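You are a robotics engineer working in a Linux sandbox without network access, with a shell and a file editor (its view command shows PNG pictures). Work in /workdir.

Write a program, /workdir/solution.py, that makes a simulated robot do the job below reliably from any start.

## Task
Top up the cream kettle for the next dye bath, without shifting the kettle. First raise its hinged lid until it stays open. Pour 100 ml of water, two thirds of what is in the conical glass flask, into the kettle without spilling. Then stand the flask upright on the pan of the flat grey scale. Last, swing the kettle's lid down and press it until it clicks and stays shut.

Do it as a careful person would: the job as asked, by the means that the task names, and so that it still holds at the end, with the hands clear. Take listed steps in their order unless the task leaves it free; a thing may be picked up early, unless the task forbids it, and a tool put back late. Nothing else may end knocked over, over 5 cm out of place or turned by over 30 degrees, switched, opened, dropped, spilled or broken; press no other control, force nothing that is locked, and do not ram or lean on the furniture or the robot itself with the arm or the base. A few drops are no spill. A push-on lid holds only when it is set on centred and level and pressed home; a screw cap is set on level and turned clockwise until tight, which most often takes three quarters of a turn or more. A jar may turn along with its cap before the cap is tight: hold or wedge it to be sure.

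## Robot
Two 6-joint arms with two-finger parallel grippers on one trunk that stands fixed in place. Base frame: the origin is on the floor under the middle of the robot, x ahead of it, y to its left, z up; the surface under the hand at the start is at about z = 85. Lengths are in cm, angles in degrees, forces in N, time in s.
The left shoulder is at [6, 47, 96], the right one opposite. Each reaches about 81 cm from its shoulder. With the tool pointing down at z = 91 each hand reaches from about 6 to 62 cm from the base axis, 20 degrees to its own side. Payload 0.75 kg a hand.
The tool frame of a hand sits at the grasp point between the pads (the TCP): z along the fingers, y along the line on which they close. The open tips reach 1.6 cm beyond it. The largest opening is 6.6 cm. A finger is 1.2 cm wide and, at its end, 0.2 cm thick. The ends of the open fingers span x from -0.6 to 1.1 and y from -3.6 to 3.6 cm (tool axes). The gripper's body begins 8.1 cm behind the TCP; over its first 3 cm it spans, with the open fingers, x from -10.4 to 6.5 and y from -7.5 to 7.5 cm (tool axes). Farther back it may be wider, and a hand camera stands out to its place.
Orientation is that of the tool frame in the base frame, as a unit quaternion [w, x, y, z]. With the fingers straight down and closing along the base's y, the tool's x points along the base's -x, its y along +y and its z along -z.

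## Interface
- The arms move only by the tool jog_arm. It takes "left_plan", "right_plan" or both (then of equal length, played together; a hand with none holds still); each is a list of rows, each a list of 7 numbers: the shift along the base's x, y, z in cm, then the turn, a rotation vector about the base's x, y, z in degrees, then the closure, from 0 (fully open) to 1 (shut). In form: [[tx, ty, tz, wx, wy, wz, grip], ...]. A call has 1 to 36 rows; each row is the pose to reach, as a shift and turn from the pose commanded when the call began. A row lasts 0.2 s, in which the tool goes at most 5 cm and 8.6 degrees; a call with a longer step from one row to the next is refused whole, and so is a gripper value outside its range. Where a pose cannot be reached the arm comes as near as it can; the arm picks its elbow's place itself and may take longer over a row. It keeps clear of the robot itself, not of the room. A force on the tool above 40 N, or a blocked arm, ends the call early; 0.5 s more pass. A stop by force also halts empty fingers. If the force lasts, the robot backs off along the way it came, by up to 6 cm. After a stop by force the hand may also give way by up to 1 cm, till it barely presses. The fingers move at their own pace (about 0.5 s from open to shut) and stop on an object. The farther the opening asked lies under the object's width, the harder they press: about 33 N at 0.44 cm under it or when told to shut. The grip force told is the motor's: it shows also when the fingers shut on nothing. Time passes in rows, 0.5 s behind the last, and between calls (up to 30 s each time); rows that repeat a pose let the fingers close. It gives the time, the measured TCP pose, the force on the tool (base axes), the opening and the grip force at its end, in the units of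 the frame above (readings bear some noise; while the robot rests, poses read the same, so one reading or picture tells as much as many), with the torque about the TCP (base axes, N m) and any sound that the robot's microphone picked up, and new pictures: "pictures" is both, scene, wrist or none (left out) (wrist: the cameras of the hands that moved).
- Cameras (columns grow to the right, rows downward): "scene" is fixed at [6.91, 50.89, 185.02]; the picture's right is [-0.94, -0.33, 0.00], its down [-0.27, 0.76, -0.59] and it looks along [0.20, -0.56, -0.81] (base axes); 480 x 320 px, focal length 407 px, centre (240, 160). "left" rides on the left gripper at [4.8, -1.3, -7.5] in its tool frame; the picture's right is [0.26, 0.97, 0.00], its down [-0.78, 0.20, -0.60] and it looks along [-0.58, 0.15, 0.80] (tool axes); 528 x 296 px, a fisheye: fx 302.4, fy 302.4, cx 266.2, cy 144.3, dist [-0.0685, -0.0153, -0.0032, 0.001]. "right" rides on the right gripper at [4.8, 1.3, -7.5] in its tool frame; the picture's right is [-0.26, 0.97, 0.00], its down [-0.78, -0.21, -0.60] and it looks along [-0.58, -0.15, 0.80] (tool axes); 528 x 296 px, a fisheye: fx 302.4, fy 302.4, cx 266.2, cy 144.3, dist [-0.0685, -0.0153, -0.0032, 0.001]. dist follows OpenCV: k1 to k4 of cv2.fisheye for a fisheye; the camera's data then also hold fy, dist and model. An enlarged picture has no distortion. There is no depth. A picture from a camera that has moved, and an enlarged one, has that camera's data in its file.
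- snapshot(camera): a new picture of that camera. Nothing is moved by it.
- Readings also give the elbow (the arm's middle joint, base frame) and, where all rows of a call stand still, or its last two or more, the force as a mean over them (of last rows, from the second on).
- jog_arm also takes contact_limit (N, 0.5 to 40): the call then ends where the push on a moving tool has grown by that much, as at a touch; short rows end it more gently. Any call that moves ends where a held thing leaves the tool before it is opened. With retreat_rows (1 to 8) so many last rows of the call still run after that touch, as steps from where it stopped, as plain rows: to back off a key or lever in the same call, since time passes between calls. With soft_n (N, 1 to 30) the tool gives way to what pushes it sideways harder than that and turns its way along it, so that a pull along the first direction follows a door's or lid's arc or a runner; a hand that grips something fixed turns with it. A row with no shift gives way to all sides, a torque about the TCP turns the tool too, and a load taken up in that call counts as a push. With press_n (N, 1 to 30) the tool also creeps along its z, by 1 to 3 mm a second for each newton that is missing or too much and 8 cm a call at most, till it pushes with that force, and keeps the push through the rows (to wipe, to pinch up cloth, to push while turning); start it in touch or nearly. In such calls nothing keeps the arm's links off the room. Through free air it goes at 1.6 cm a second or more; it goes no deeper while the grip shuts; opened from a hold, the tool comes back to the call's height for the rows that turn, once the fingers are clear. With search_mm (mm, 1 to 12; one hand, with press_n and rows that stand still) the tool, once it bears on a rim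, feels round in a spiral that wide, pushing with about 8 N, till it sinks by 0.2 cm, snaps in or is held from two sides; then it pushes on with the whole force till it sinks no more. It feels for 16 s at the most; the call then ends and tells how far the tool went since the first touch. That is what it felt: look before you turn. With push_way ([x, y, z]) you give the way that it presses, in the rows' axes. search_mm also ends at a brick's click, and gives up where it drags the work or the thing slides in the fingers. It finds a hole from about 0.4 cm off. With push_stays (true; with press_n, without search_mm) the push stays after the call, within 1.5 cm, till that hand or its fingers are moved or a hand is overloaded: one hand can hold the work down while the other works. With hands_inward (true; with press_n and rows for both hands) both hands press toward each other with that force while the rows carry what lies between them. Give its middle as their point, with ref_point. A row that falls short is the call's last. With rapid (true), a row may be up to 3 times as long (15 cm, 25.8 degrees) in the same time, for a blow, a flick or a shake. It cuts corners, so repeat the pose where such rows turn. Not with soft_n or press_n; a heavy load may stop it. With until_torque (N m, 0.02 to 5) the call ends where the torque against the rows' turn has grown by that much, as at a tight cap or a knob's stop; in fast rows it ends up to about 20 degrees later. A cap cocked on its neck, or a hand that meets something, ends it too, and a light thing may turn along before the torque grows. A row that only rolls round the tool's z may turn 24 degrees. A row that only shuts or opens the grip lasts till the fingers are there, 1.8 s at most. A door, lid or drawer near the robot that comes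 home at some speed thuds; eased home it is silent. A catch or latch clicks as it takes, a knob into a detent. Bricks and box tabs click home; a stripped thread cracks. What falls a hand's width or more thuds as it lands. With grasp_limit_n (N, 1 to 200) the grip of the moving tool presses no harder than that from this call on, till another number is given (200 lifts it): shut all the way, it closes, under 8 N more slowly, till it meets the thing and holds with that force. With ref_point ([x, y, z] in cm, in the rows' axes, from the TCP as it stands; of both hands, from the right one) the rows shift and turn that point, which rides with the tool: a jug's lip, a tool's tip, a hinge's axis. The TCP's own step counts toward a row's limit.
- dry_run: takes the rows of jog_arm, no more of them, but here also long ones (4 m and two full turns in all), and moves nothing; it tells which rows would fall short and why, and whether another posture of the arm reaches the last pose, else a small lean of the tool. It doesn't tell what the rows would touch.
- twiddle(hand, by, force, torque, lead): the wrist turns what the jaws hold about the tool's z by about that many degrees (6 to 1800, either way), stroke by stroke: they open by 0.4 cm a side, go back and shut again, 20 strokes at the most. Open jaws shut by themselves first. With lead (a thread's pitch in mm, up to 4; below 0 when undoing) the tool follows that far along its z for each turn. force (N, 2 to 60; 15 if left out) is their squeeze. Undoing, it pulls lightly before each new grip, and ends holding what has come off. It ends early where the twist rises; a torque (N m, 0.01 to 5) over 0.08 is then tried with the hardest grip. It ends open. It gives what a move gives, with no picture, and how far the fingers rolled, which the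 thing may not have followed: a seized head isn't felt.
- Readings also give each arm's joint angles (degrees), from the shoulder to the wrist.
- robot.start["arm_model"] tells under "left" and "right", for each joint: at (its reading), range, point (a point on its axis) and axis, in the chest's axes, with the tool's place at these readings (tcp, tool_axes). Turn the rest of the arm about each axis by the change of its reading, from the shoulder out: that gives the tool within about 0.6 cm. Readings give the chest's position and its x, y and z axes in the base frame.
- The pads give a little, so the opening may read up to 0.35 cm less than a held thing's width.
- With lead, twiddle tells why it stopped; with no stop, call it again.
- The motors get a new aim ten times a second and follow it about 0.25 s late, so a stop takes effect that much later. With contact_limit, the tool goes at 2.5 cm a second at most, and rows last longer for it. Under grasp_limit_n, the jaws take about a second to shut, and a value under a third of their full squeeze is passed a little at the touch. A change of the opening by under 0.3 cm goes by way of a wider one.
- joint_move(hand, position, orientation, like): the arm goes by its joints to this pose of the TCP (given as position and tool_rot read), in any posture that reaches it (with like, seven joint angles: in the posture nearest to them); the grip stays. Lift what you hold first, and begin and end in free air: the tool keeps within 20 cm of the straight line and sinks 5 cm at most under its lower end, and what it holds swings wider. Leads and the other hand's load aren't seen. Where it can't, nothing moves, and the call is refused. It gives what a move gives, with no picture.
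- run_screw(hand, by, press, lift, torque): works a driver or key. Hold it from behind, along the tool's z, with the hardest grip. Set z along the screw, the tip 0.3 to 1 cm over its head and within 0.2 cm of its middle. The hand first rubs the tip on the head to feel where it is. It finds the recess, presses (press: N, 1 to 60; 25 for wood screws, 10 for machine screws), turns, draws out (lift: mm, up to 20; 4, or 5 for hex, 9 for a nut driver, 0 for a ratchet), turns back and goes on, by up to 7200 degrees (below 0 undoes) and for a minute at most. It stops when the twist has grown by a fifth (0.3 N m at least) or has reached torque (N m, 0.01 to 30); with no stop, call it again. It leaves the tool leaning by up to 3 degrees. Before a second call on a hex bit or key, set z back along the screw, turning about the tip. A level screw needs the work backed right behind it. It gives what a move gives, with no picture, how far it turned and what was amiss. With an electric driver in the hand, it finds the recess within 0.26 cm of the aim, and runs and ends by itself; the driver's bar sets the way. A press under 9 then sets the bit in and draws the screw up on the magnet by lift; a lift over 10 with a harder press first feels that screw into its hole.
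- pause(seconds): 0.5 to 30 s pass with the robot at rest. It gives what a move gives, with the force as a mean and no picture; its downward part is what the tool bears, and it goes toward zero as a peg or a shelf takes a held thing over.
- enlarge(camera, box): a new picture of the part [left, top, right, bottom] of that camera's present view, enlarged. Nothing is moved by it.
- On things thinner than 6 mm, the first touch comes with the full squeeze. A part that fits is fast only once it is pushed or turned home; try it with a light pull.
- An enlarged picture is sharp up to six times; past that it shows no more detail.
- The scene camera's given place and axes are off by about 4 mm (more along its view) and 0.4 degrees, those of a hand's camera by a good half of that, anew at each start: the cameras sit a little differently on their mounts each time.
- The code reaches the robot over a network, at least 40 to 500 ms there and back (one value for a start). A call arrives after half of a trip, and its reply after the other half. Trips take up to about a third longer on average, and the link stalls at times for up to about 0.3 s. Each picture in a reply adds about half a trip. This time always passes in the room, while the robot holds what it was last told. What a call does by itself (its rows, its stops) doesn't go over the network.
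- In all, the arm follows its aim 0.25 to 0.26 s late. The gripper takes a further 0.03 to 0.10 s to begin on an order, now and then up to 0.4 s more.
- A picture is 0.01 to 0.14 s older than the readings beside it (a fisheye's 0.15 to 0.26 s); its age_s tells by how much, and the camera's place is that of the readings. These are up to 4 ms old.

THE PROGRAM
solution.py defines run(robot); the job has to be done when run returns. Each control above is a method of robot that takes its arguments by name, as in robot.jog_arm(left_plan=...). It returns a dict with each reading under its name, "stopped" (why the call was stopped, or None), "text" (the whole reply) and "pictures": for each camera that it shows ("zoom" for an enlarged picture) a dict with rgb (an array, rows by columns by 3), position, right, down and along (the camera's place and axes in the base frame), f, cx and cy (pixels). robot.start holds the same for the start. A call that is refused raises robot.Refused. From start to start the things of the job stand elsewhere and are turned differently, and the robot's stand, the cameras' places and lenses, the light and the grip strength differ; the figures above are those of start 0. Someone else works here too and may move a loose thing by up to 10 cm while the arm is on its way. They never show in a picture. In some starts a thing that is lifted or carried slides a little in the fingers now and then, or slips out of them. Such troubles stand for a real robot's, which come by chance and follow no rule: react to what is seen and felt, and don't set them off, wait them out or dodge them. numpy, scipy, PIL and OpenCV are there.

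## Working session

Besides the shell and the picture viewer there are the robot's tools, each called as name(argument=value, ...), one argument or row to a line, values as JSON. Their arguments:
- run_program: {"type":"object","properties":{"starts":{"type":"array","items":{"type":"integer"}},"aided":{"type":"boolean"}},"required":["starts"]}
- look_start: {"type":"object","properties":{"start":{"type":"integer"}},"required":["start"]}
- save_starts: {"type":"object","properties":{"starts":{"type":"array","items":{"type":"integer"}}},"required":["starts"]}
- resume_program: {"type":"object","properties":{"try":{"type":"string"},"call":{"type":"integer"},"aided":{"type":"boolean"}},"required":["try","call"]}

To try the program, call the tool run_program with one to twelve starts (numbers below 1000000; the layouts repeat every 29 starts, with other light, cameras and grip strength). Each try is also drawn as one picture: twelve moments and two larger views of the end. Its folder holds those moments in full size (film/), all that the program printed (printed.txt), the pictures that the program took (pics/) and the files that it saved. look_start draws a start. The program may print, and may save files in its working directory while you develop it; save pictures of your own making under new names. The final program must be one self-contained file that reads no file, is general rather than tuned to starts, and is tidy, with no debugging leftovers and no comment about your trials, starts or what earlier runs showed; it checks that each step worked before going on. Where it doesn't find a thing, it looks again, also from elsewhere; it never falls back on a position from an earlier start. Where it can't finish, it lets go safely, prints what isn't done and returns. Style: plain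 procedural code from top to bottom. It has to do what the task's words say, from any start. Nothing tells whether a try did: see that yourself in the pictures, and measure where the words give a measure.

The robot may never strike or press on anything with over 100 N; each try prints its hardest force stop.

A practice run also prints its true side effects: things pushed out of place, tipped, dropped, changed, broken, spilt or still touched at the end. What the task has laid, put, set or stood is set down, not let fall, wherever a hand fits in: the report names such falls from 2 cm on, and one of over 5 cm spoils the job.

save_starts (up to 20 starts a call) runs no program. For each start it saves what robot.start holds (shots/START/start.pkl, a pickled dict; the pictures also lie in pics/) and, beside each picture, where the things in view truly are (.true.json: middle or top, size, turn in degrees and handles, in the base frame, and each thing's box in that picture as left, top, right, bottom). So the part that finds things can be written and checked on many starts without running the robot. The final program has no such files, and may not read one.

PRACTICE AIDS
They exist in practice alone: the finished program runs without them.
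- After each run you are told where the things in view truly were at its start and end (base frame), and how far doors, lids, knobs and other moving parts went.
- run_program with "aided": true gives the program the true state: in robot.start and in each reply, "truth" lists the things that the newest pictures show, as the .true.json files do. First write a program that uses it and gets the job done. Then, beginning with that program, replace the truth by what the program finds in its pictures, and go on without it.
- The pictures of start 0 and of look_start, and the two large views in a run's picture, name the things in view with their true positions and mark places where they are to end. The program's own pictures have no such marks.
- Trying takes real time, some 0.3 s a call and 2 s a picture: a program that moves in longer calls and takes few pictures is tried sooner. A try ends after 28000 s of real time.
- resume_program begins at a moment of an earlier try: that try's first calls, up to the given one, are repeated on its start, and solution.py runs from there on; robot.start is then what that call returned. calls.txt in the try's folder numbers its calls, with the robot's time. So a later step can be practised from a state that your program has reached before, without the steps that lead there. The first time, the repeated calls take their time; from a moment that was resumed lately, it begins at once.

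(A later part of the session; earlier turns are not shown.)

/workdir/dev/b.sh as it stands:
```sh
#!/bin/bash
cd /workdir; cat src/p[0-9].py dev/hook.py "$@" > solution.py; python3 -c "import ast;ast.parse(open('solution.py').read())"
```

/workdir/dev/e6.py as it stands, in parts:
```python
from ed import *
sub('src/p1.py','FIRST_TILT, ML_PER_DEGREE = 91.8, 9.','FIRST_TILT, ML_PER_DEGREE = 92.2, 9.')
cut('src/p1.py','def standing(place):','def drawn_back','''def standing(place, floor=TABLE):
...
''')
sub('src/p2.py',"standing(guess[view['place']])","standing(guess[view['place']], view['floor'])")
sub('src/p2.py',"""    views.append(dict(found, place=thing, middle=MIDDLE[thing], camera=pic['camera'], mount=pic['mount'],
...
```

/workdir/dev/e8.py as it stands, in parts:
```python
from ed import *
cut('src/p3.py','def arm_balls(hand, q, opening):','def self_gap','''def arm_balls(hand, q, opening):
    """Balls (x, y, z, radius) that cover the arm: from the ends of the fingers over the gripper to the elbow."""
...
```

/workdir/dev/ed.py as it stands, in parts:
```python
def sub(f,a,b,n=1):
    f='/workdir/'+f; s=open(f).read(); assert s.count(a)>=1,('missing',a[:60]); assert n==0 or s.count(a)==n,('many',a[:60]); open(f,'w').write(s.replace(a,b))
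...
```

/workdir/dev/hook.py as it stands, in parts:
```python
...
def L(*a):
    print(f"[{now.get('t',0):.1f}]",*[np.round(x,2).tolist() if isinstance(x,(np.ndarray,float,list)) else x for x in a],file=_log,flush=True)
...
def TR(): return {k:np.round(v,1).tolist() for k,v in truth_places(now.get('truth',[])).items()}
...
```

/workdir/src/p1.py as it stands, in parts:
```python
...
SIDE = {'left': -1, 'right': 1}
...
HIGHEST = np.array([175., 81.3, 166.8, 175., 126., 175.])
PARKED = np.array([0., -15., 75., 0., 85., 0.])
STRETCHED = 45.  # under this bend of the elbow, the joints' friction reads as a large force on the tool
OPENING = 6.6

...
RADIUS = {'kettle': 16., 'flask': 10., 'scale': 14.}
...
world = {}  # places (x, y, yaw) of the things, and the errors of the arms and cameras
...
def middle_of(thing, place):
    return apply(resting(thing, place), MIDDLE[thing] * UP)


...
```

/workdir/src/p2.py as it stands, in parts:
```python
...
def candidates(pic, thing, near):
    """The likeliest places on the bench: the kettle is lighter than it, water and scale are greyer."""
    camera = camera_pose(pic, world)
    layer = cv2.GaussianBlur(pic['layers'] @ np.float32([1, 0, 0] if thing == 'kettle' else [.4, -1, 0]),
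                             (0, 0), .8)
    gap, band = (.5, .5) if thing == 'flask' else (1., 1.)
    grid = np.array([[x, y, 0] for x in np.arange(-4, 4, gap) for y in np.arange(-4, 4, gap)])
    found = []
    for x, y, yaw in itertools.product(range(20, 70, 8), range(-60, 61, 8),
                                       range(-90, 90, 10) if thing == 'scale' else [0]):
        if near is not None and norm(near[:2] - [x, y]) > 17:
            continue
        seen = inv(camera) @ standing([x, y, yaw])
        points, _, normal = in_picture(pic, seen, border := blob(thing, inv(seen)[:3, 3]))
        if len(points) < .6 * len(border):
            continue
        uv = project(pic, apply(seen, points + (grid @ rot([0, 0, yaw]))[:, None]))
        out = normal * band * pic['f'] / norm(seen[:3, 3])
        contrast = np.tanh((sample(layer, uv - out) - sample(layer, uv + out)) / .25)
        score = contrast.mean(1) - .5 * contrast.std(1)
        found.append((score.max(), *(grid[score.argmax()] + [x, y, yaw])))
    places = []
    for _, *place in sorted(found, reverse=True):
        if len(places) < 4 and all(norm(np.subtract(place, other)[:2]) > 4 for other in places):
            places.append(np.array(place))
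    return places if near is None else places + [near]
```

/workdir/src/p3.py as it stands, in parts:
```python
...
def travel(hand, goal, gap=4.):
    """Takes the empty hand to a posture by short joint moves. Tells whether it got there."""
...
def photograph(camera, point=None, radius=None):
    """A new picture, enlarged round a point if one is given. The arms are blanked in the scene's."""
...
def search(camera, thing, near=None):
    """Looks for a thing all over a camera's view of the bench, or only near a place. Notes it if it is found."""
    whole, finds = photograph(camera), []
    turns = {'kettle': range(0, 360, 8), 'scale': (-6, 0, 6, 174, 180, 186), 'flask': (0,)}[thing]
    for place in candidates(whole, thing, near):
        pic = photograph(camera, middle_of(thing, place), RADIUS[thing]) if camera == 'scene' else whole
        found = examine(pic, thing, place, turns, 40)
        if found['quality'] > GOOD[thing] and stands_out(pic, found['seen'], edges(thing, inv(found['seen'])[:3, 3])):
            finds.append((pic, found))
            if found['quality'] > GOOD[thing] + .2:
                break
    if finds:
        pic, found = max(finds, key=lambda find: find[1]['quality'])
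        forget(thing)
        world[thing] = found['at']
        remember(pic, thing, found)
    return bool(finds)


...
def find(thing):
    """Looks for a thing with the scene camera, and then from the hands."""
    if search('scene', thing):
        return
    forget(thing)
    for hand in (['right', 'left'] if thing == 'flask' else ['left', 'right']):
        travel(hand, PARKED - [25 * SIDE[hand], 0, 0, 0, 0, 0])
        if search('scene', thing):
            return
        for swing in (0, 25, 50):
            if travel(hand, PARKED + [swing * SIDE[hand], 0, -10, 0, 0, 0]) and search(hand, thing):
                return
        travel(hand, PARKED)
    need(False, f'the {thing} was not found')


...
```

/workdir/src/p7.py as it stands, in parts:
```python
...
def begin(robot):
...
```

View /workdir/pics/a.png

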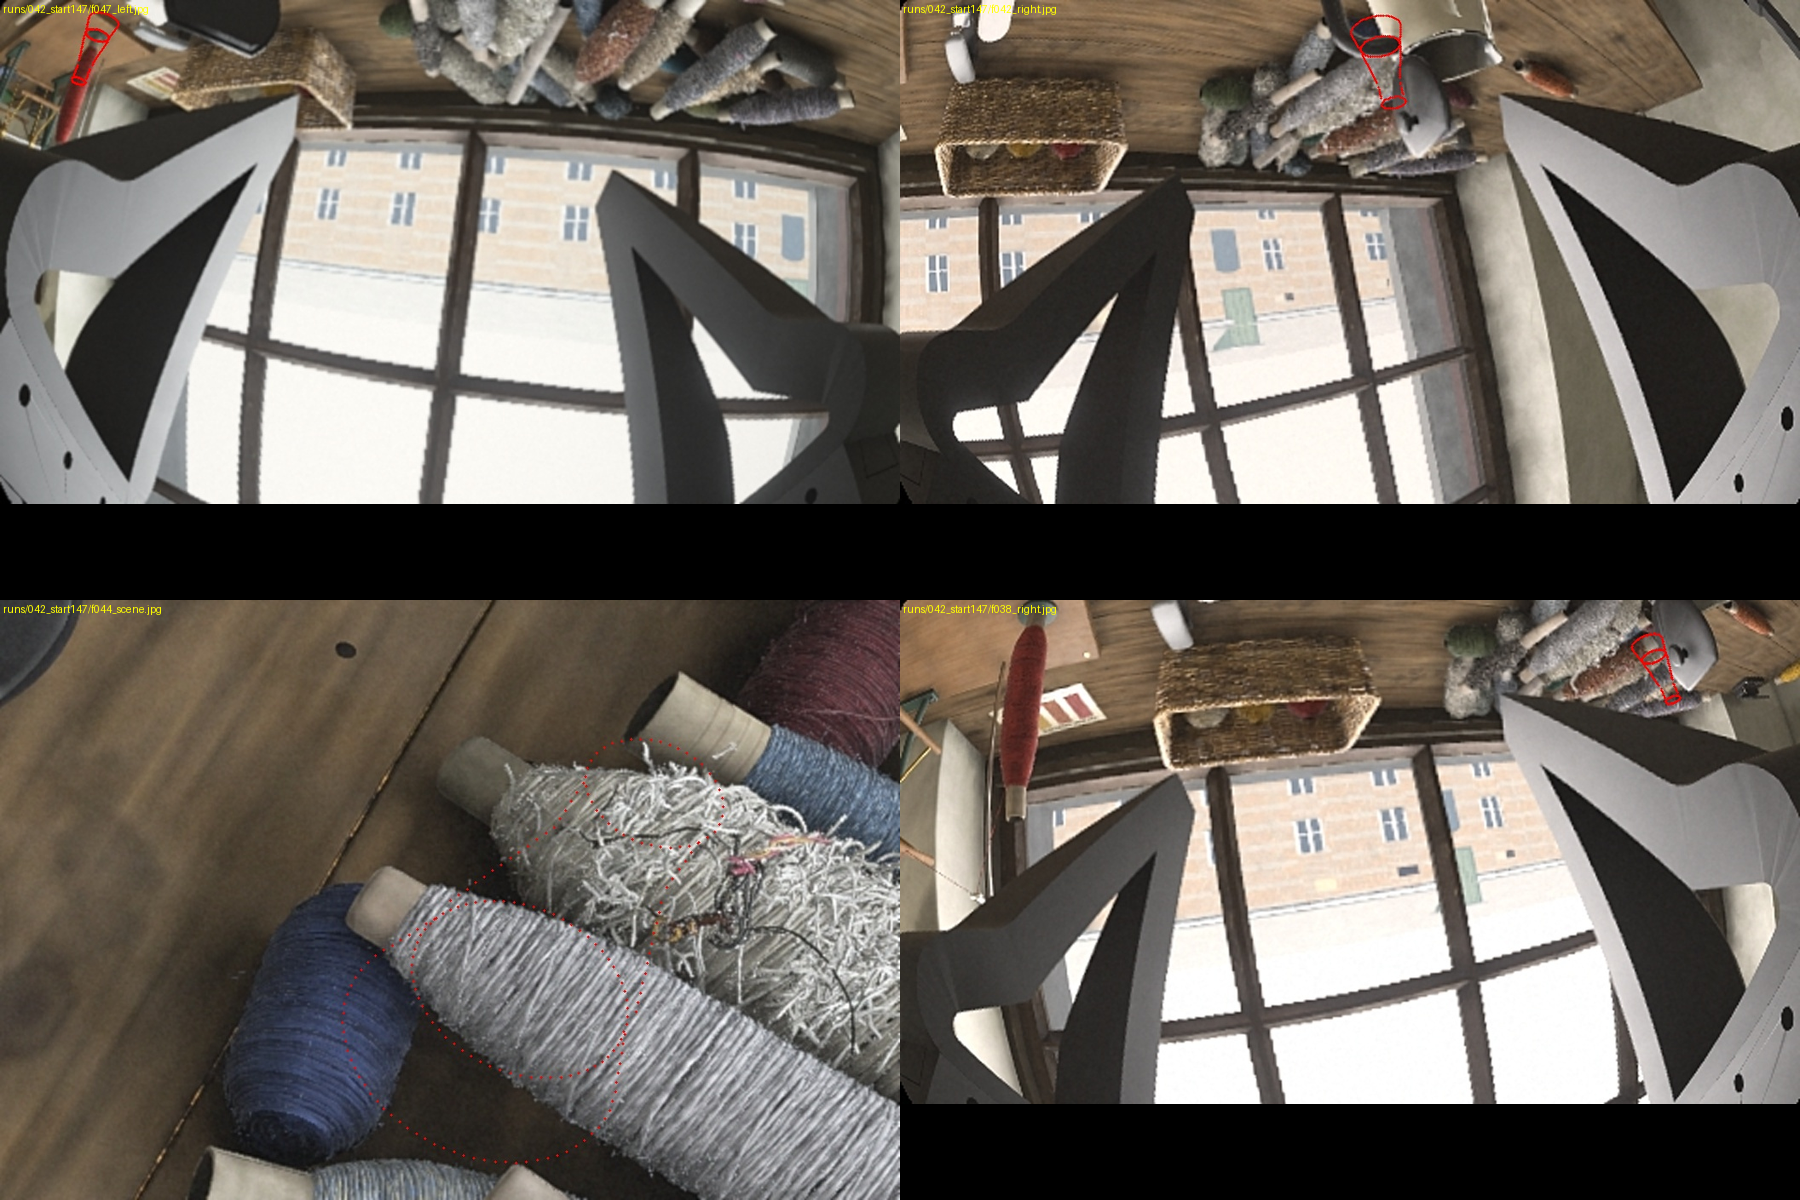

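```bash
cd /workdir; cp -r src src_bak_042; cat dev/ed.py; cd dev; python3 - <<'E'
from ed import *
sub('p1',"PARKED = np.array([0., -15., 75., 0., 85., 0.])\n","PARKED = np.array([0., -15., 75., 0., 85., 0.])\nLOOKOUT = np.array([0., -10., 78., 0., 110., 0.])  # the hand's camera looks down on the bench\n")
sub('p3',"""        for swing in (0, 25, 50):
            if travel(hand, PARKED + [swing * SIDE[hand], 0, -10, 0, 0, 0]) and search(hand, thing):
""","""        for swing in (20, 40, 60, 0):
            if travel(hand, LOOKOUT + [swing * SIDE[hand], 0, 0, 0, 0, 0]) and search(hand, thing):
""")
sub('p2',"""        if len(points) < .6 * len(border):
""","""        if len(points) < .6 * len(border) or pic['camera'] != 'scene' and norm(seen[:3, 3]) > 70:
""")
E
cat > x16.py <<'E'
_search=search
def search(camera,thing,near=None):
    if camera=='scene' and near is None: photograph('scene'); return False
    r=_search(camera,thing,near); L('SEARCH',camera,thing,r,world.get(thing,''),TR().get(thing,'')); print('SEARCH',camera,thing,r,np.round(world.get(thing,0),1),TR().get(thing,'')); return r
def run(robot):
    begin(robot)
    for t in ('kettle','flask','scale'):
        try: find(t)
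        except RuntimeError as e: print(e)
E
cd ..; dev/b.sh dev/x16.py
```

```text
def sub(f,a,b,n=1):
    f='/workdir/'+f; s=open(f).read(); assert s.count(a)>=1,('missing',a[:60]); assert n==0 or s.count(a)==n,('many',a[:60]); open(f,'w').write(s.replace(a,b))
def cut(f,a,b,new):
    f='/workdir/'+f; s=open(f).read(); i=s.index(a); j=s.index(b,i+1) if b else len(s); open(f,'w').write(s[:i]+new+s[j:])Traceback (most recent call last):
  File "<stdin>", line 2, in <module>
  File "/workdir/dev/ed.py", line 2, in sub
    f='/workdir/'+f; s=open(f).read(); assert s.count(a)>=1,('missing',a[:60]); assert n==0 or s.count(a)==n,('many',a[:60]); open(f,'w').write(s.replace(a,b))
                       ~~~~^^^
FileNotFoundError: [Errno 2] No such file or directory: '/workdir/p1'
```

```bash
cd /workdir/dev; python3 - <<'E'
from ed import *
sub('src/p1.py',"PARKED = np.array([0., -15., 75., 0., 85., 0.])\n","PARKED = np.array([0., -15., 75., 0., 85., 0.])\nLOOKOUT = np.array([0., -10., 78., 0., 110., 0.])  # the hand's camera looks down on the bench\n")
sub('src/p3.py',"""        for swing in (0, 25, 50):
            if travel(hand, PARKED + [swing * SIDE[hand], 0, -10, 0, 0, 0]) and search(hand, thing):
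""","""        for swing in (20, 40, 60, 0):
            if travel(hand, LOOKOUT + [swing * SIDE[hand], 0, 0, 0, 0, 0]) and search(hand, thing):
""")
sub('src/p2.py',"""        if len(points) < .6 * len(border):
""","""        if len(points) < .6 * len(border) or pic['camera'] != 'scene' and norm(seen[:3, 3]) > 70:
""")
E
cd ..; dev/b.sh dev/x16.py
```

```text
(no output)
```

run_program(
  starts=[0,1,2,3,4,5],
  aided=true,
)

```text
start 0: the program ran to its end; ended at 86 s after 41 calls; force stops 0; side effects: none; picture: runs/043_start0/film.png
truly, at the start (base frame, cm): kettle lid middle [38.3, 14.6, 104.9], turned to -0.0 degrees (shut 0.0, open 82.0); conical flask middle [32.4, -34.5, 92.2], turned 39.0 degrees; kettle middle [35.8, 15.9, 94.8], turned 154.0 degrees; yarn scale pan top [45.8, -10.0, 86.8], turned -90.0 degrees; wad of wool waste middle [29.5, -45.5, 85.7], turned 10.0 degrees; wad of wool waste middle [35.0, -48.5, 85.7], turned -40.0 degrees; wad of wool waste middle [41.0, -46.5, 85.7], turned -90.0 degrees; kettle switch middle [37.9, 25.6, 87.2], turned to -0.0 degrees (shut 0.0, open 14.0); empty paper tube middle [50.0, -59.0, 86.4], turned 90.0 degrees; lint roller middle [60.2, -29.9, 87.6], turned 0.0 degrees; yarn scale tare button middle [35.4, -15.5, 86.9], slid to -0.0 (shut 0.0, open 0.2); threaded madder yarn cop middle [70.0, -54.0, 101.8], turned -90.0 degrees
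truly, at the end (base frame, cm): kettle lid middle [38.3, 14.6, 104.9], turned to -0.0 degrees (shut 0.0, open 82.0); conical flask middle [32.4, -34.5, 92.2], turned 39.0 degrees; kettle middle [35.8, 15.9, 94.8], turned 154.0 degrees; yarn scale pan top [45.8, -10.0, 86.8], turned -90.0 degrees; wad of wool waste middle [29.5, -45.5, 85.7], turned 10.0 degrees; wad of wool waste middle [35.0, -48.5, 85.7], turned -40.0 degrees; wad of wool waste middle [41.0, -46.5, 85.7], turned -90.0 degrees; kettle switch middle [37.9, 25.6, 87.2], turned to -0.0 degrees (shut 0.0, open 14.0); yarn scale tare button middle [35.4, -15.5, 86.9], slid to -0.0 (shut 0.0, open 0.2); lint roller middle [60.2, -29.9, 87.6], turned 0.0 degrees; empty paper tube middle [50.0, -59.0, 86.4], turned 90.0 degrees
truly, parts that move: kettle lid turns from 0 (shut) to 82 (open) degrees: -0 at the start, -0 to -0 on the way, -0 at the end; kettle switch turns from 0 (shut) to 14 (open) degrees: -0 at the start, -0 to -0 on the way, -0 at the end; yarn scale tare button slides from 0 (shut) to 2 (open) mm: -0 at the start, -0 to -0 on the way, -0 at the end
SEARCH left kettle False 0 [38.3, 14.7, 154.0]
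SEARCH left kettle False 0 [38.3, 14.7, 154.0]
SEARCH left kettle False 0 [38.3, 14.7, 154.0]
SEARCH left kettle False 0 [38.3, 14.7, 154.0]
SEARCH right kettle False 0 [38.3, 14.7, 154.0]
SEARCH right kettle False 0 [38.3, 14.7, 154.0]
SEARCH right kettle True [37.1 13.8 60.2] [38.3, 14.7, 154.0]
SEARCH right flask True [ 31.2 -34.6  31.8] [32.4, -34.5, 92.2, 0.0]
SEARCH left scale False 0 [44.0, -10.0, 0.0]
SEARCH left scale False 0 [44.0, -10.0, 0.0]
SEARCH left scale True [ 42.7 -11.4  -2.3] [44.0, -10.0, 0.0]

start 1: the program ran to its end; ended at 46 s after 28 calls; force stops 0; side effects: none; picture: runs/043_start1/film.png
truly, at the start (base frame, cm): kettle lid middle [34.9, 8.8, 104.9], turned to -0.0 degrees (shut 0.0, open 82.0); conical flask middle [32.0, -39.9, 92.2], turned 145.0 degrees; kettle middle [37.7, 8.4, 94.8], turned -7.0 degrees; yarn scale pan top [45.8, -20.0, 86.8], turned -90.0 degrees; wad of wool waste middle [29.5, -55.5, 85.7], turned 10.0 degrees; wad of wool waste middle [35.0, -58.5, 85.7], turned -40.0 degrees; wad of wool waste middle [41.0, -56.5, 85.7], turned -90.0 degrees; yarn scale tare button middle [35.4, -25.5, 86.9], slid to -0.0 (shut 0.0, open 0.2); lint roller middle [60.2, -39.9, 87.6], turned 0.0 degrees; rust yarn cop middle [53.5, 67.5, 87.6], turned 83.0 degrees; empty paper tube middle [50.0, -69.0, 86.4], turned 90.0 degrees; yarn scale middle [44.0, -20.0, 85.9], turned -90.0 degrees
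truly, at the end (base frame, cm): kettle lid middle [34.9, 8.8, 104.9], turned to -0.0 degrees (shut 0.0, open 82.0); conical flask middle [32.0, -39.9, 92.2], turned 145.0 degrees; kettle middle [37.7, 8.4, 94.8], turned -7.0 degrees; yarn scale pan top [45.8, -20.0, 86.8], turned -90.0 degrees; yarn scale tare button middle [35.4, -25.5, 86.9], slid to -0.0 (shut 0.0, open 0.2); wad of wool waste middle [29.5, -55.5, 85.7], turned 10.0 degrees; wad of wool waste middle [35.0, -58.5, 85.7], turned -40.0 degrees; wad of wool waste middle [41.0, -56.5, 85.7], turned -90.0 degrees; yarn scale middle [44.0, -20.0, 85.9], turned -90.0 degrees; lint roller middle [60.2, -39.9, 87.6], turned 0.0 degrees
truly, parts that move: kettle lid turns from 0 (shut) to 82 (open) degrees: -0 at the start, -0 to -0 on the way, -0 at the end; yarn scale tare button slides from 0 (shut) to 2 (open) mm: -0 at the start, -0 to -0 on the way, -0 at the end
SEARCH left kettle False 0 [34.9, 8.7, -7.0]
SEARCH left kettle False 0 [34.9, 8.7, -7.0]
SEARCH left kettle True [34.5  7.9 -7.5] [34.9, 8.7, -7.0]
SEARCH right flask True [ 31.6 -39.7   8.3] [32.0, -39.9, 92.2, 0.0]
SEARCH left scale False 0 [44.0, -20.0, 0.0]
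SEARCH left scale False 0 [44.0, -20.0, 0.0]
SEARCH left scale True [ 45.7 -19.5 182.1] [44.0, -20.0, 0.0]

start 2: the program ran to its end; ended at 34 s after 26 calls; force stops 0; side effects: none; picture: runs/043_start2/film.png
truly, at the start (base frame, cm): kettle lid middle [47.5, 14.4, 104.9], turned to -0.0 degrees (shut 0.0, open 82.0); conical flask middle [36.8, -32.0, 92.2], turned 67.0 degrees; kettle middle [48.6, 11.8, 94.8], turned -65.0 degrees; yarn scale pan top [50.8, -15.0, 86.8], turned -90.0 degrees; wad of wool waste middle [34.5, -50.5, 85.7], turned 10.0 degrees; wad of wool waste middle [40.0, -53.5, 85.7], turned -40.0 degrees; wad of wool waste middle [46.0, -51.5, 85.7], turned -90.0 degrees; yarn scale tare button middle [40.4, -20.5, 86.9], slid to -0.0 (shut 0.0, open 0.2); empty paper tube middle [55.0, -64.0, 86.4], turned 90.0 degrees; lint roller middle [65.2, -34.9, 87.6], turned 0.0 degrees
truly, at the end (base frame, cm): kettle lid middle [47.5, 14.4, 104.9], turned to -0.0 degrees (shut 0.0, open 82.0); conical flask middle [36.8, -32.0, 92.2], turned 67.0 degrees; kettle middle [48.6, 11.8, 94.8], turned -65.0 degrees; yarn scale pan top [50.8, -15.0, 86.8], turned -90.0 degrees; wad of wool waste middle [34.5, -50.5, 85.7], turned 10.0 degrees; wad of wool waste middle [40.0, -53.5, 85.7], turned -40.0 degrees; wad of wool waste middle [46.0, -51.5, 85.7], turned -90.0 degrees; lint roller middle [65.2, -34.9, 87.6], turned 0.0 degrees; yarn scale middle [49.0, -15.0, 85.9], turned -90.0 degrees; kettle switch middle [40.9, 5.6, 87.2], turned to -0.0 degrees (shut 0.0, open 14.0)
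truly, parts that move: kettle lid turns from 0 (shut) to 82 (open) degrees: -0 at the start, -0 to -0 on the way, -0 at the end; yarn scale tare button slides from 0 (shut) to 2 (open) mm: -0 at the start, -0 to -0 on the way, -0 at the end; kettle switch turns from 0 (shut) to 14 (open) degrees: -0 at the start, -0 to -0 on the way, -0 at the end
SEARCH left kettle False 0 [47.4, 14.3, -65.0]
SEARCH left kettle True [ 49.5  14.6 -60.3] [47.4, 14.3, -65.0]
SEARCH right flask True [ 37.1 -30.5  14.6] [36.8, -32.0, 92.2, 0.0]
SEARCH left scale False 0 [49.0, -15.0, 0.0]
SEARCH left scale False 0 [49.0, -15.0, 0.0]
SEARCH left scale True [ 52.3 -13.4   3.4] [49.0, -15.0, 0.0]

start 3: the program ran to its end; ended at 54 s after 30 calls; force stops 0; side effects: none; picture: runs/043_start3/film.png
truly, at the start (base frame, cm): kettle lid middle [38.0, 11.5, 104.9], turned to -0.0 degrees (shut 0.0, open 82.0); conical flask middle [28.9, -35.0, 92.2], turned 40.0 degrees; kettle middle [38.9, 14.2, 94.8], turned 72.0 degrees; yarn scale pan top [45.8, -15.0, 86.8], turned -90.0 degrees; wad of wool waste middle [29.5, -50.5, 85.7], turned 10.0 degrees; wad of wool waste middle [35.0, -53.5, 85.7], turned -40.0 degrees; wad of wool waste middle [41.0, -51.5, 85.7], turned -90.0 degrees; empty paper tube middle [50.0, -64.0, 86.4], turned 90.0 degrees; yarn scale tare button middle [35.4, -20.5, 86.9], slid to -0.0 (shut 0.0, open 0.2); lint roller middle [60.2, -34.9, 87.6], turned 0.0 degrees; threaded madder yarn cop middle [70.0, -59.0, 101.8], turned -90.0 degrees; rust yarn cop middle [53.5, 72.5, 87.6], turned 83.0 degrees
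truly, at the end (base frame, cm): kettle lid middle [38.0, 11.5, 104.9], turned to -0.0 degrees (shut 0.0, open 82.0); conical flask middle [28.9, -35.0, 92.2], turned 40.0 degrees; kettle middle [38.9, 14.2, 94.8], turned 72.0 degrees; yarn scale pan top [45.8, -15.0, 86.8], turned -90.0 degrees; yarn scale tare button middle [35.4, -20.5, 86.9], slid to -0.0 (shut 0.0, open 0.2); wad of wool waste middle [29.5, -50.5, 85.7], turned 10.0 degrees; wad of wool waste middle [35.0, -53.5, 85.7], turned -40.0 degrees; yarn scale middle [44.0, -15.0, 85.9], turned -90.0 degrees; wad of wool waste middle [41.0, -51.5, 85.7], turned -90.0 degrees; lint roller middle [60.2, -34.9, 87.6], turned 0.0 degrees
truly, parts that move: kettle lid turns from 0 (shut) to 82 (open) degrees: -0 at the start, -0 to -0 on the way, -0 at the end; yarn scale tare button slides from 0 (shut) to 2 (open) mm: -0 at the start, -0 to -0 on the way, -0 at the end; kettle switch turns from 0 (shut) to 14 (open) degrees: -0 at the start, -0 to -0 on the way, -0 at the end
SEARCH left kettle False 0 [38.0, 11.5, 72.0]
SEARCH left kettle False 0 [38.0, 11.5, 72.0]
SEARCH left kettle True [38.5 11.8 73.2] [38.0, 11.5, 72.0]
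SEARCH right flask False 0 [28.9, -35.0, 92.2, 0.0]
SEARCH right flask True [ 28.3 -34.3  -9. ] [28.9, -35.0, 92.2, 0.0]
SEARCH left scale False 0 [44.0, -15.0, 0.0]
SEARCH left scale False 0 [44.0, -15.0, 0.0]
SEARCH left scale True [ 45.2 -14.3   0.7] [44.0, -15.0, 0.0]

start 4: the program ran to its end; ended at 65 s after 38 calls; force stops 0; side effects: none; picture: runs/043_start4/film.png
truly, at the start (base frame, cm): kettle lid middle [30.3, 2.6, 104.9], turned to -0.0 degrees (shut 0.0, open 82.0); conical flask middle [40.2, -38.2, 92.2], turned 59.0 degrees; kettle middle [33.1, 2.6, 94.8], turned -1.0 degrees; yarn scale pan top [45.8, -20.0, 86.8], turned -90.0 degrees; wad of wool waste middle [29.5, -55.5, 85.7], turned 10.0 degrees; wad of wool waste middle [35.0, -58.5, 85.7], turned -40.0 degrees; wad of wool waste middle [41.0, -56.5, 85.7], turned -90.0 degrees; yarn scale tare button middle [35.4, -25.5, 86.9], slid to -0.0 (shut 0.0, open 0.2); lint roller middle [60.2, -39.9, 87.6], turned 0.0 degrees; empty paper tube middle [50.0, -69.0, 86.4], turned 90.0 degrees; rust yarn cop middle [53.5, 67.5, 87.6], turned 83.0 degrees; yarn scale middle [44.0, -20.0, 85.9], turned -90.0 degrees
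truly, at the end (base frame, cm): kettle lid middle [30.3, 2.6, 104.9], turned to -0.0 degrees (shut 0.0, open 82.0); conical flask middle [40.2, -38.2, 92.2], turned 59.0 degrees; kettle middle [33.1, 2.6, 94.8], turned -1.0 degrees; yarn scale pan top [45.8, -20.0, 86.8], turned -90.0 degrees; yarn scale tare button middle [35.4, -25.5, 86.9], slid to -0.0 (shut 0.0, open 0.2); wad of wool waste middle [29.5, -55.5, 85.7], turned 10.0 degrees; wad of wool waste middle [35.0, -58.5, 85.7], turned -40.0 degrees; wad of wool waste middle [41.0, -56.5, 85.7], turned -90.0 degrees; yarn scale middle [44.0, -20.0, 85.9], turned -90.0 degrees; lint roller middle [60.2, -39.9, 87.6], turned 0.0 degrees; kettle switch middle [35.4, -7.1, 87.2], turned to -0.0 degrees (shut 0.0, open 14.0)
truly, parts that move: kettle lid turns from 0 (shut) to 82 (open) degrees: -0 at the start, -0 to -0 on the way, -0 at the end; yarn scale tare button slides from 0 (shut) to 2 (open) mm: -0 at the start, -0 to -0 on the way, -0 at the end; kettle switch turns from 0 (shut) to 14 (open) degrees: -0 at the start, -0 to -0 on the way, -0 at the end
SEARCH left kettle False 0 [30.3, 2.6, -1.0]
SEARCH left kettle False 0 [30.3, 2.6, -1.0]
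SEARCH left kettle True [29.5  1.9 -1.9] [30.3, 2.6, -1.0]
SEARCH right flask True [ 41.7 -38.4  11.7] [40.2, -38.2, 92.2, 0.0]
SEARCH left scale False 0 [44.0, -20.0, 0.0]
SEARCH left scale False 0 [44.0, -20.0, 0.0]
SEARCH left scale False 0 [44.0, -20.0, 0.0]
SEARCH left scale False 0 [44.0, -20.0, 0.0]
SEARCH right scale True [ 45.  -20.3  -0.8] [44.0, -20.0, 0.0]

start 5: the program ran to its end; ended at 56 s after 41 calls; force stops 0; side effects: none; picture: runs/043_start5/film.png
truly, at the start (base frame, cm): kettle lid middle [30.5, 10.0, 104.9], turned to -0.0 degrees (shut 0.0, open 82.0); conical flask middle [30.2, -36.6, 92.2], turned 86.0 degrees; kettle middle [33.3, 10.4, 94.8], turned 10.0 degrees; yarn scale pan top [45.8, -15.0, 86.8], turned -90.0 degrees; wad of wool waste middle [29.5, -50.5, 85.7], turned 10.0 degrees; wad of wool waste middle [35.0, -53.5, 85.7], turned -40.0 degrees; wad of wool waste middle [41.0, -51.5, 85.7], turned -90.0 degrees; empty paper tube middle [50.0, -64.0, 86.4], turned 90.0 degrees; yarn scale tare button middle [35.4, -20.5, 86.9], slid to -0.0 (shut 0.0, open 0.2); lint roller middle [60.2, -34.9, 87.6], turned 0.0 degrees; rust yarn cop middle [53.5, 72.5, 87.6], turned 83.0 degrees; threaded madder yarn cop middle [70.0, -59.0, 101.8], turned -90.0 degrees
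truly, at the end (base frame, cm): kettle lid middle [30.5, 10.0, 104.9], turned to -0.0 degrees (shut 0.0, open 82.0); conical flask middle [30.2, -36.6, 92.2], turned 86.0 degrees; kettle middle [33.3, 10.4, 94.8], turned 10.0 degrees; yarn scale pan top [45.8, -15.0, 86.8], turned -90.0 degrees; yarn scale tare button middle [35.4, -20.5, 86.9], slid to -0.0 (shut 0.0, open 0.2); wad of wool waste middle [29.5, -50.5, 85.7], turned 10.0 degrees; yarn scale middle [44.0, -15.0, 85.9], turned -90.0 degrees; wad of wool waste middle [35.0, -53.5, 85.7], turned -40.0 degrees; wad of wool waste middle [41.0, -51.5, 85.7], turned -90.0 degrees
truly, parts that move: kettle lid turns from 0 (shut) to 82 (open) degrees: -0 at the start, -0 to -0 on the way, -0 at the end; yarn scale tare button slides from 0 (shut) to 2 (open) mm: -0 at the start, -0 to -0 on the way, -0 at the end; kettle switch turns from 0 (shut) to 14 (open) degrees: -0 at the start, -0 to -0 on the way, -0 at the end
SEARCH left kettle False 0 [30.5, 9.9, 10.0]
SEARCH left kettle True [29.7 10.9  9. ] [30.5, 9.9, 10.0]
SEARCH right flask True [ 69.6 -36.5 -13.3] [30.2, -36.6, 92.2, 0.0]
SEARCH left scale False 0 [44.0, -15.0, 0.0]
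SEARCH left scale False 0 [44.0, -15.0, 0.0]
SEARCH left scale False 0 [44.0, -15.0, 0.0]
SEARCH left scale False 0 [44.0, -15.0, 0.0]
SEARCH right scale False 0 [44.0, -15.0, 0.0]
SEARCH right scale False 0 [44.0, -15.0, 0.0]
SEARCH right scale True [41.8 -9.9 -6.6] [44.0, -15.0, 0.0]
```

```bash
cd /workdir/runs; for s in 0 1 2 3 4 5; do echo "== $s"; grep -E " fit |SEARCH" 043_start$s/log.txt | sed -E 's/^\[[0-9.]+\] +//' | awk '/^fit/{printf "%s:%s ",$2,$6; next}{print "->",$0}' | cut -c1-200; done
```

```text
== 0
1:0.24 2:0.28 3:0.28 4:0.35 -> SEARCH left kettle False  [38.3, 14.7, 154.0]
5:0.27 6:0.23 7:0.27 8:0.33 -> SEARCH left kettle False  [38.3, 14.7, 154.0]
9:0.26 10:0.28 11:0.25 12:0.35 -> SEARCH left kettle False  [38.3, 14.7, 154.0]
13:0.33 14:0.28 15:0.26 16:0.17 -> SEARCH left kettle False  [38.3, 14.7, 154.0]
17:0.34 18:0.32 19:0.32 20:0.34 -> SEARCH right kettle False  [38.3, 14.7, 154.0]
21:0.28 22:0.3 23:0.29 24:0.29 -> SEARCH right kettle False  [38.3, 14.7, 154.0]
25:0.66 -> SEARCH right kettle True [37.12, 13.77, 60.16] [38.3, 14.7, 154.0]
26:0.39 27:0.49 28:0.38 29:0.29 -> SEARCH right flask True [31.16, -34.61, 31.83] [32.4, -34.5, 92.2, 0.0]
30:0.3 31:0.37 32:0.29 33:0.32 -> SEARCH left scale False  [44.0, -10.0, 0.0]
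34:0.31 35:0.34 36:0.33 37:0.26 -> SEARCH left scale False  [44.0, -10.0, 0.0]
38:0.53 39:0.35 40:0.46 41:0.35 -> SEARCH left scale True [42.72, -11.36, -2.31] [44.0, -10.0, 0.0]
== 1
1:0.22 2:0.28 3:0.32 4:0.22 -> SEARCH left kettle False  [34.9, 8.7, -7.0]
5:0.3 6:0.34 7:0.24 8:0.35 -> SEARCH left kettle False  [34.9, 8.7, -7.0]
9:0.64 -> SEARCH left kettle True [34.51, 7.86, -7.52] [34.9, 8.7, -7.0]
10:0.32 11:0.19 12:0.4 13:0.24 -> SEARCH right flask True [31.56, -39.66, 8.31] [32.0, -39.9, 92.2, 0.0]
14:0.37 15:0.29 16:0.37 17:0.23 -> SEARCH left scale False  [44.0, -20.0, 0.0]
18:0.37 19:0.3 20:0.23 21:0.31 -> SEARCH left scale False  [44.0, -20.0, 0.0]
22:0.34 23:0.45 24:0.35 25:0.33 -> SEARCH left scale True [45.74, -19.54, 182.1] [44.0, -20.0, 0.0]
== 2
1:0.2 2:0.31 3:0.31 4:0.23 -> SEARCH left kettle False  [47.4, 14.3, -65.0]
5:0.59 -> SEARCH left kettle True [49.55, 14.6, -60.32] [47.4, 14.3, -65.0]
6:0.55 -> SEARCH right flask True [37.1, -30.5, 14.65] [36.8, -32.0, 92.2, 0.0]
7:0.35 8:0.31 9:0.19 10:0.24 -> SEARCH left scale False  [49.0, -15.0, 0.0]
11:0.29 12:0.28 13:0.26 14:0.33 -> SEARCH left scale False  [49.0, -15.0, 0.0]
15:0.58 -> SEARCH left scale True [52.32, -13.41, 3.36] [49.0, -15.0, 0.0]
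== 3
1:0.33 2:0.37 3:0.32 4:0.23 -> SEARCH left kettle False  [38.0, 11.5, 72.0]
5:0.3 6:0.3 7:0.3 8:0.33 -> SEARCH left kettle False  [38.0, 11.5, 72.0]
9:0.28 10:0.63 -> SEARCH left kettle True [38.54, 11.79, 73.21] [38.0, 11.5, 72.0]
11:0.36 12:0.27 13:0.39 14:0.27 -> SEARCH right flask False  [28.9, -35.0, 92.2, 0.0]
15:0.39 16:0.18 17:0.4 18:0.27 -> SEARCH right flask True [28.27, -34.31, -8.97] [28.9, -35.0, 92.2, 0.0]
19:0.39 20:0.29 21:0.25 22:0.39 -> SEARCH left scale False  [44.0, -15.0, 0.0]
23:0.34 24:0.36 25:0.33 26:0.28 -> SEARCH left scale False  [44.0, -15.0, 0.0]
27:0.53 28:0.39 29:0.27 30:0.41 -> SEARCH left scale True [45.19, -14.25, 0.73] [44.0, -15.0, 0.0]
== 4
1:0.3 2:0.3 3:0.33 4:0.23 -> SEARCH left kettle False  [30.3, 2.6, -1.0]
5:0.29 6:0.26 7:0.27 8:0.26 -> SEARCH left kettle False  [30.3, 2.6, -1.0]
9:0.61 -> SEARCH left kettle True [29.5, 1.85, -1.86] [30.3, 2.6, -1.0]
10:0.5 11:0.32 12:0.24 13:0.28 -> SEARCH right flask True [41.69, -38.41, 11.66] [40.2, -38.2, 92.2, 0.0]
14:0.38 15:0.38 16:0.36 17:0.38 -> SEARCH left scale False  [44.0, -20.0, 0.0]
18:0.28 19:0.38 20:0.24 21:0.36 -> SEARCH left scale False  [44.0, -20.0, 0.0]
22:0.28 23:0.26 24:0.35 25:0.23 -> SEARCH left scale False  [44.0, -20.0, 0.0]
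26:0.33 27:0.31 28:0.34 29:0.3 -> SEARCH left scale False  [44.0, -20.0, 0.0]
30:0.74 -> SEARCH right scale True [44.98, -20.25, -0.78] [44.0, -20.0, 0.0]
== 5
1:0.32 2:0.35 3:0.3 4:0.32 -> SEARCH left kettle False  [30.5, 9.9, 10.0]
5:0.3 6:0.29 7:0.37 8:0.63 -> SEARCH left kettle True [29.7, 10.92, 8.99] [30.5, 9.9, 10.0]
9:0.37 10:0.34 11:0.34 12:0.25 -> SEARCH right flask True [69.6, -36.52, -13.25] [30.2, -36.6, 92.2, 0.0]
13:0.38 14:0.28 15:0.41 16:0.46 -> SEARCH left scale False  [44.0, -15.0, 0.0]
17:0.31 18:0.33 19:0.36 20:0.35 -> SEARCH left scale False  [44.0, -15.0, 0.0]
21:0.34 22:0.41 23:0.32 24:0.39 -> SEARCH left scale False  [44.0, -15.0, 0.0]
25:0.31 26:0.24 27:0.37 28:0.29 -> SEARCH left scale False  [44.0, -15.0, 0.0]
29:0.27 30:0.3 31:0.23 32:0.27 -> SEARCH right scale False  [44.0, -15.0, 0.0]
33:0.34 34:0.3 35:0.3 36:0.23 -> SEARCH right scale False  [44.0, -15.0, 0.0]
37:0.43 38:0.35 39:0.32 40:0.37 -> SEARCH right scale True [41.75, -9.87, -6.57] [44.0, -15.0, 0.0]
```

```bash
cd /workdir/dev; python3 - <<'E'
from ed import *
sub('src/p3.py',"""        pic = photograph(camera, middle_of(thing, place), RADIUS[thing]) if camera == 'scene' else whole
""","""        far = camera == 'scene' or near is None
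        pic = photograph(camera, middle_of(thing, place), RADIUS[thing]) if far else whole
""")
E
cd ..; dev/b.sh dev/x16.py
```

```text
(no output)
```

run_program(
  starts=[0,1,3,5],
  aided=true,
)

```text
start 0: the program ran to its end; ended at 94 s after 79 calls; force stops 0; side effects: none; picture: runs/044_start0/film.png
truly, at the start (base frame, cm): kettle lid middle [38.3, 14.6, 104.9], turned to -0.0 degrees (shut 0.0, open 82.0); conical flask middle [32.4, -34.5, 92.2], turned 39.0 degrees; kettle middle [35.8, 15.9, 94.8], turned 154.0 degrees; yarn scale pan top [45.8, -10.0, 86.8], turned -90.0 degrees; wad of wool waste middle [29.5, -45.5, 85.7], turned 10.0 degrees; wad of wool waste middle [35.0, -48.5, 85.7], turned -40.0 degrees; wad of wool waste middle [41.0, -46.5, 85.7], turned -90.0 degrees; kettle switch middle [37.9, 25.6, 87.2], turned to -0.0 degrees (shut 0.0, open 14.0); empty paper tube middle [50.0, -59.0, 86.4], turned 90.0 degrees; lint roller middle [60.2, -29.9, 87.6], turned 0.0 degrees; yarn scale tare button middle [35.4, -15.5, 86.9], slid to -0.0 (shut 0.0, open 0.2); threaded madder yarn cop middle [70.0, -54.0, 101.8], turned -90.0 degrees
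truly, at the end (base frame, cm): kettle lid middle [38.3, 14.6, 104.9], turned to -0.0 degrees (shut 0.0, open 82.0); conical flask middle [32.4, -34.5, 92.2], turned 39.0 degrees; kettle middle [35.8, 15.9, 94.8], turned 154.0 degrees; yarn scale pan top [45.8, -10.0, 86.8], turned -90.0 degrees; wad of wool waste middle [29.5, -45.5, 85.7], turned 10.0 degrees; wad of wool waste middle [35.0, -48.5, 85.7], turned -40.0 degrees; wad of wool waste middle [41.0, -46.5, 85.7], turned -90.0 degrees; kettle switch middle [37.9, 25.6, 87.2], turned to -0.0 degrees (shut 0.0, open 14.0); yarn scale tare button middle [35.4, -15.5, 86.9], slid to -0.0 (shut 0.0, open 0.2); lint roller middle [60.2, -29.9, 87.6], turned 0.0 degrees; empty paper tube middle [50.0, -59.0, 86.4], turned 90.0 degrees
truly, parts that move: kettle lid turns from 0 (shut) to 82 (open) degrees: -0 at the start, -0 to -0 on the way, -0 at the end; kettle switch turns from 0 (shut) to 14 (open) degrees: -0 at the start, -0 to -0 on the way, -0 at the end; yarn scale tare button slides from 0 (shut) to 2 (open) mm: -0 at the start, -0 to -0 on the way, -0 at the end
SEARCH left kettle False 0 [38.3, 14.7, 154.0]
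SEARCH left kettle False 0 [38.3, 14.7, 154.0]
SEARCH left kettle False 0 [38.3, 14.7, 154.0]
SEARCH left kettle False 0 [38.3, 14.7, 154.0]
SEARCH right kettle False 0 [38.3, 14.7, 154.0]
SEARCH right kettle False 0 [38.3, 14.7, 154.0]
SEARCH right kettle True [ 38.1  15.5 155.7] [38.3, 14.7, 154.0]
SEARCH right flask True [ 31.9 -34.4   4.4] [32.4, -34.5, 92.2, 0.0]
SEARCH left scale False 0 [44.0, -10.0, 0.0]
SEARCH left scale False 0 [44.0, -10.0, 0.0]
SEARCH left scale True [ 42.8 -11.1  -1.9] [44.0, -10.0, 0.0]

start 1: the program ran to its end; ended at 47 s after 47 calls; force stops 0; side effects: none; picture: runs/044_start1/film.png
truly, at the start (base frame, cm): kettle lid middle [34.9, 8.8, 104.9], turned to -0.0 degrees (shut 0.0, open 82.0); conical flask middle [32.0, -39.9, 92.2], turned 145.0 degrees; kettle middle [37.7, 8.4, 94.8], turned -7.0 degrees; yarn scale pan top [45.8, -20.0, 86.8], turned -90.0 degrees; wad of wool waste middle [29.5, -55.5, 85.7], turned 10.0 degrees; wad of wool waste middle [35.0, -58.5, 85.7], turned -40.0 degrees; wad of wool waste middle [41.0, -56.5, 85.7], turned -90.0 degrees; yarn scale tare button middle [35.4, -25.5, 86.9], slid to -0.0 (shut 0.0, open 0.2); lint roller middle [60.2, -39.9, 87.6], turned 0.0 degrees; rust yarn cop middle [53.5, 67.5, 87.6], turned 83.0 degrees; empty paper tube middle [50.0, -69.0, 86.4], turned 90.0 degrees; yarn scale middle [44.0, -20.0, 85.9], turned -90.0 degrees
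truly, at the end (base frame, cm): kettle lid middle [34.9, 8.8, 104.9], turned to -0.0 degrees (shut 0.0, open 82.0); conical flask middle [32.0, -39.9, 92.2], turned 145.0 degrees; kettle middle [37.7, 8.4, 94.8], turned -7.0 degrees; yarn scale pan top [45.8, -20.0, 86.8], turned -90.0 degrees; yarn scale tare button middle [35.4, -25.5, 86.9], slid to -0.0 (shut 0.0, open 0.2); wad of wool waste middle [29.5, -55.5, 85.7], turned 10.0 degrees; wad of wool waste middle [35.0, -58.5, 85.7], turned -40.0 degrees; wad of wool waste middle [41.0, -56.5, 85.7], turned -90.0 degrees; yarn scale middle [44.0, -20.0, 85.9], turned -90.0 degrees; lint roller middle [60.2, -39.9, 87.6], turned 0.0 degrees
truly, parts that move: kettle lid turns from 0 (shut) to 82 (open) degrees: -0 at the start, -0 to -0 on the way, -0 at the end; yarn scale tare button slides from 0 (shut) to 2 (open) mm: -0 at the start, -0 to -0 on the way, -0 at the end
SEARCH left kettle False 0 [34.9, 8.7, -7.0]
SEARCH left kettle False 0 [34.9, 8.7, -7.0]
SEARCH left kettle True [34.6  8.  -7. ] [34.9, 8.7, -7.0]
SEARCH right flask True [ 32.5 -40.1   3. ] [32.0, -39.9, 92.2, 0.0]
SEARCH left scale False 0 [44.0, -20.0, 0.0]
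SEARCH left scale True [ 47.1  54.4 -89.3] [44.0, -20.0, 0.0]

start 3: the program ran to its end; ended at 101 s after 101 calls; force stops 0; side effects: none; picture: runs/044_start3/film.png
truly, at the start (base frame, cm): kettle lid middle [38.0, 11.5, 104.9], turned to -0.0 degrees (shut 0.0, open 82.0); conical flask middle [28.9, -35.0, 92.2], turned 40.0 degrees; kettle middle [38.9, 14.2, 94.8], turned 72.0 degrees; yarn scale pan top [45.8, -15.0, 86.8], turned -90.0 degrees; wad of wool waste middle [29.5, -50.5, 85.7], turned 10.0 degrees; wad of wool waste middle [35.0, -53.5, 85.7], turned -40.0 degrees; wad of wool waste middle [41.0, -51.5, 85.7], turned -90.0 degrees; empty paper tube middle [50.0, -64.0, 86.4], turned 90.0 degrees; yarn scale tare button middle [35.4, -20.5, 86.9], slid to -0.0 (shut 0.0, open 0.2); lint roller middle [60.2, -34.9, 87.6], turned 0.0 degrees; threaded madder yarn cop middle [70.0, -59.0, 101.8], turned -90.0 degrees; rust yarn cop middle [53.5, 72.5, 87.6], turned 83.0 degrees
truly, at the end (base frame, cm): kettle lid middle [38.0, 11.5, 104.9], turned to -0.0 degrees (shut 0.0, open 82.0); conical flask middle [28.9, -35.0, 92.2], turned 40.0 degrees; kettle middle [38.9, 14.2, 94.8], turned 72.0 degrees; yarn scale pan top [45.8, -15.0, 86.8], turned -90.0 degrees; wad of wool waste middle [35.0, -53.5, 85.7], turned -40.0 degrees; wad of wool waste middle [29.5, -50.5, 85.7], turned 10.0 degrees; wad of wool waste middle [41.0, -51.5, 85.7], turned -90.0 degrees; threaded madder yarn cop middle [70.0, -59.0, 101.8], turned -90.0 degrees; lint roller middle [60.2, -34.9, 87.6], turned 0.0 degrees; empty paper tube middle [50.0, -64.0, 86.4], turned 90.0 degrees
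truly, parts that move: kettle lid turns from 0 (shut) to 82 (open) degrees: -0 at the start, -0 to -0 on the way, -0 at the end; yarn scale tare button slides from 0 (shut) to 2 (open) mm: -0 at the start, -0 to -0 on the way, -0 at the end; kettle switch turns from 0 (shut) to 14 (open) degrees: -0 at the start, -0 to -0 on the way, -0 at the end
SEARCH left kettle False 0 [38.0, 11.5, 72.0]
SEARCH left kettle False 0 [38.0, 11.5, 72.0]
SEARCH left kettle True [38.9 11.5 74.1] [38.0, 11.5, 72.0]
SEARCH right flask False 0 [28.9, -35.0, 92.2, 0.0]
SEARCH right flask False 0 [28.9, -35.0, 92.2, 0.0]
SEARCH right flask False 0 [28.9, -35.0, 92.2, 0.0]
SEARCH right flask False 0 [28.9, -35.0, 92.2, 0.0]
SEARCH left flask False 0 [28.9, -35.0, 92.2, 0.0]
SEARCH left flask False 0 [28.9, -35.0, 92.2, 0.0]
SEARCH left flask False 0 [28.9, -35.0, 92.2, 0.0]
SEARCH left flask False 0 [28.9, -35.0, 92.2, 0.0]
the flask was not found
SEARCH left scale False 0 [44.0, -15.0, 0.0]
SEARCH left scale False 0 [44.0, -15.0, 0.0]
SEARCH left scale True [ 46.1 -13.4   2.5] [44.0, -15.0, 0.0]

start 5: the program ran to its end; ended at 71 s after 102 calls; force stops 0; side effects: none; picture: runs/044_start5/film.png
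truly, at the start (base frame, cm): kettle lid middle [30.5, 10.0, 104.9], turned to -0.0 degrees (shut 0.0, open 82.0); conical flask middle [30.2, -36.6, 92.2], turned 86.0 degrees; kettle middle [33.3, 10.4, 94.8], turned 10.0 degrees; yarn scale pan top [45.8, -15.0, 86.8], turned -90.0 degrees; wad of wool waste middle [29.5, -50.5, 85.7], turned 10.0 degrees; wad of wool waste middle [35.0, -53.5, 85.7], turned -40.0 degrees; wad of wool waste middle [41.0, -51.5, 85.7], turned -90.0 degrees; empty paper tube middle [50.0, -64.0, 86.4], turned 90.0 degrees; yarn scale tare button middle [35.4, -20.5, 86.9], slid to -0.0 (shut 0.0, open 0.2); lint roller middle [60.2, -34.9, 87.6], turned 0.0 degrees; rust yarn cop middle [53.5, 72.5, 87.6], turned 83.0 degrees; threaded madder yarn cop middle [70.0, -59.0, 101.8], turned -90.0 degrees
truly, at the end (base frame, cm): kettle lid middle [30.5, 10.0, 104.9], turned to -0.0 degrees (shut 0.0, open 82.0); conical flask middle [30.2, -36.6, 92.2], turned 86.0 degrees; kettle middle [33.3, 10.4, 94.8], turned 10.0 degrees; yarn scale pan top [45.8, -15.0, 86.8], turned -90.0 degrees; wad of wool waste middle [35.0, -53.5, 85.7], turned -40.0 degrees; wad of wool waste middle [29.5, -50.5, 85.7], turned 10.0 degrees; wad of wool waste middle [41.0, -51.5, 85.7], turned -90.0 degrees; threaded madder yarn cop middle [70.0, -59.0, 101.8], turned -90.0 degrees; lint roller middle [60.2, -34.9, 87.6], turned 0.0 degrees; kettle switch middle [37.3, 1.3, 87.2], turned to -0.0 degrees (shut 0.0, open 14.0); empty paper tube middle [50.0, -64.0, 86.4], turned 90.0 degrees
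truly, parts that move: kettle lid turns from 0 (shut) to 82 (open) degrees: -0 at the start, -0 to -0 on the way, -0 at the end; yarn scale tare button slides from 0 (shut) to 2 (open) mm: -0 at the start, -0 to -0 on the way, -0 at the end; kettle switch turns from 0 (shut) to 14 (open) degrees: -0 at the start, -0 to -0 on the way, -0 at the end
SEARCH left kettle False 0 [30.5, 9.9, 10.0]
SEARCH left kettle False 0 [30.5, 9.9, 10.0]
SEARCH left kettle True [31.1 10.  11.6] [30.5, 9.9, 10.0]
SEARCH right flask False 0 [30.2, -36.6, 92.2, 0.0]
SEARCH right flask False 0 [30.2, -36.6, 92.2, 0.0]
SEARCH right flask False 0 [30.2, -36.6, 92.2, 0.0]
SEARCH right flask False 0 [30.2, -36.6, 92.2, 0.0]
SEARCH left flask False 0 [30.2, -36.6, 92.2, 0.0]
SEARCH left flask False 0 [30.2, -36.6, 92.2, 0.0]
SEARCH left flask False 0 [30.2, -36.6, 92.2, 0.0]
SEARCH left flask False 0 [30.2, -36.6, 92.2, 0.0]
the flask was not found
SEARCH left scale False 0 [44.0, -15.0, 0.0]
SEARCH left scale False 0 [44.0, -15.0, 0.0]
SEARCH left scale True [ 45.3 -14.5   0.9] [44.0, -15.0, 0.0]
```

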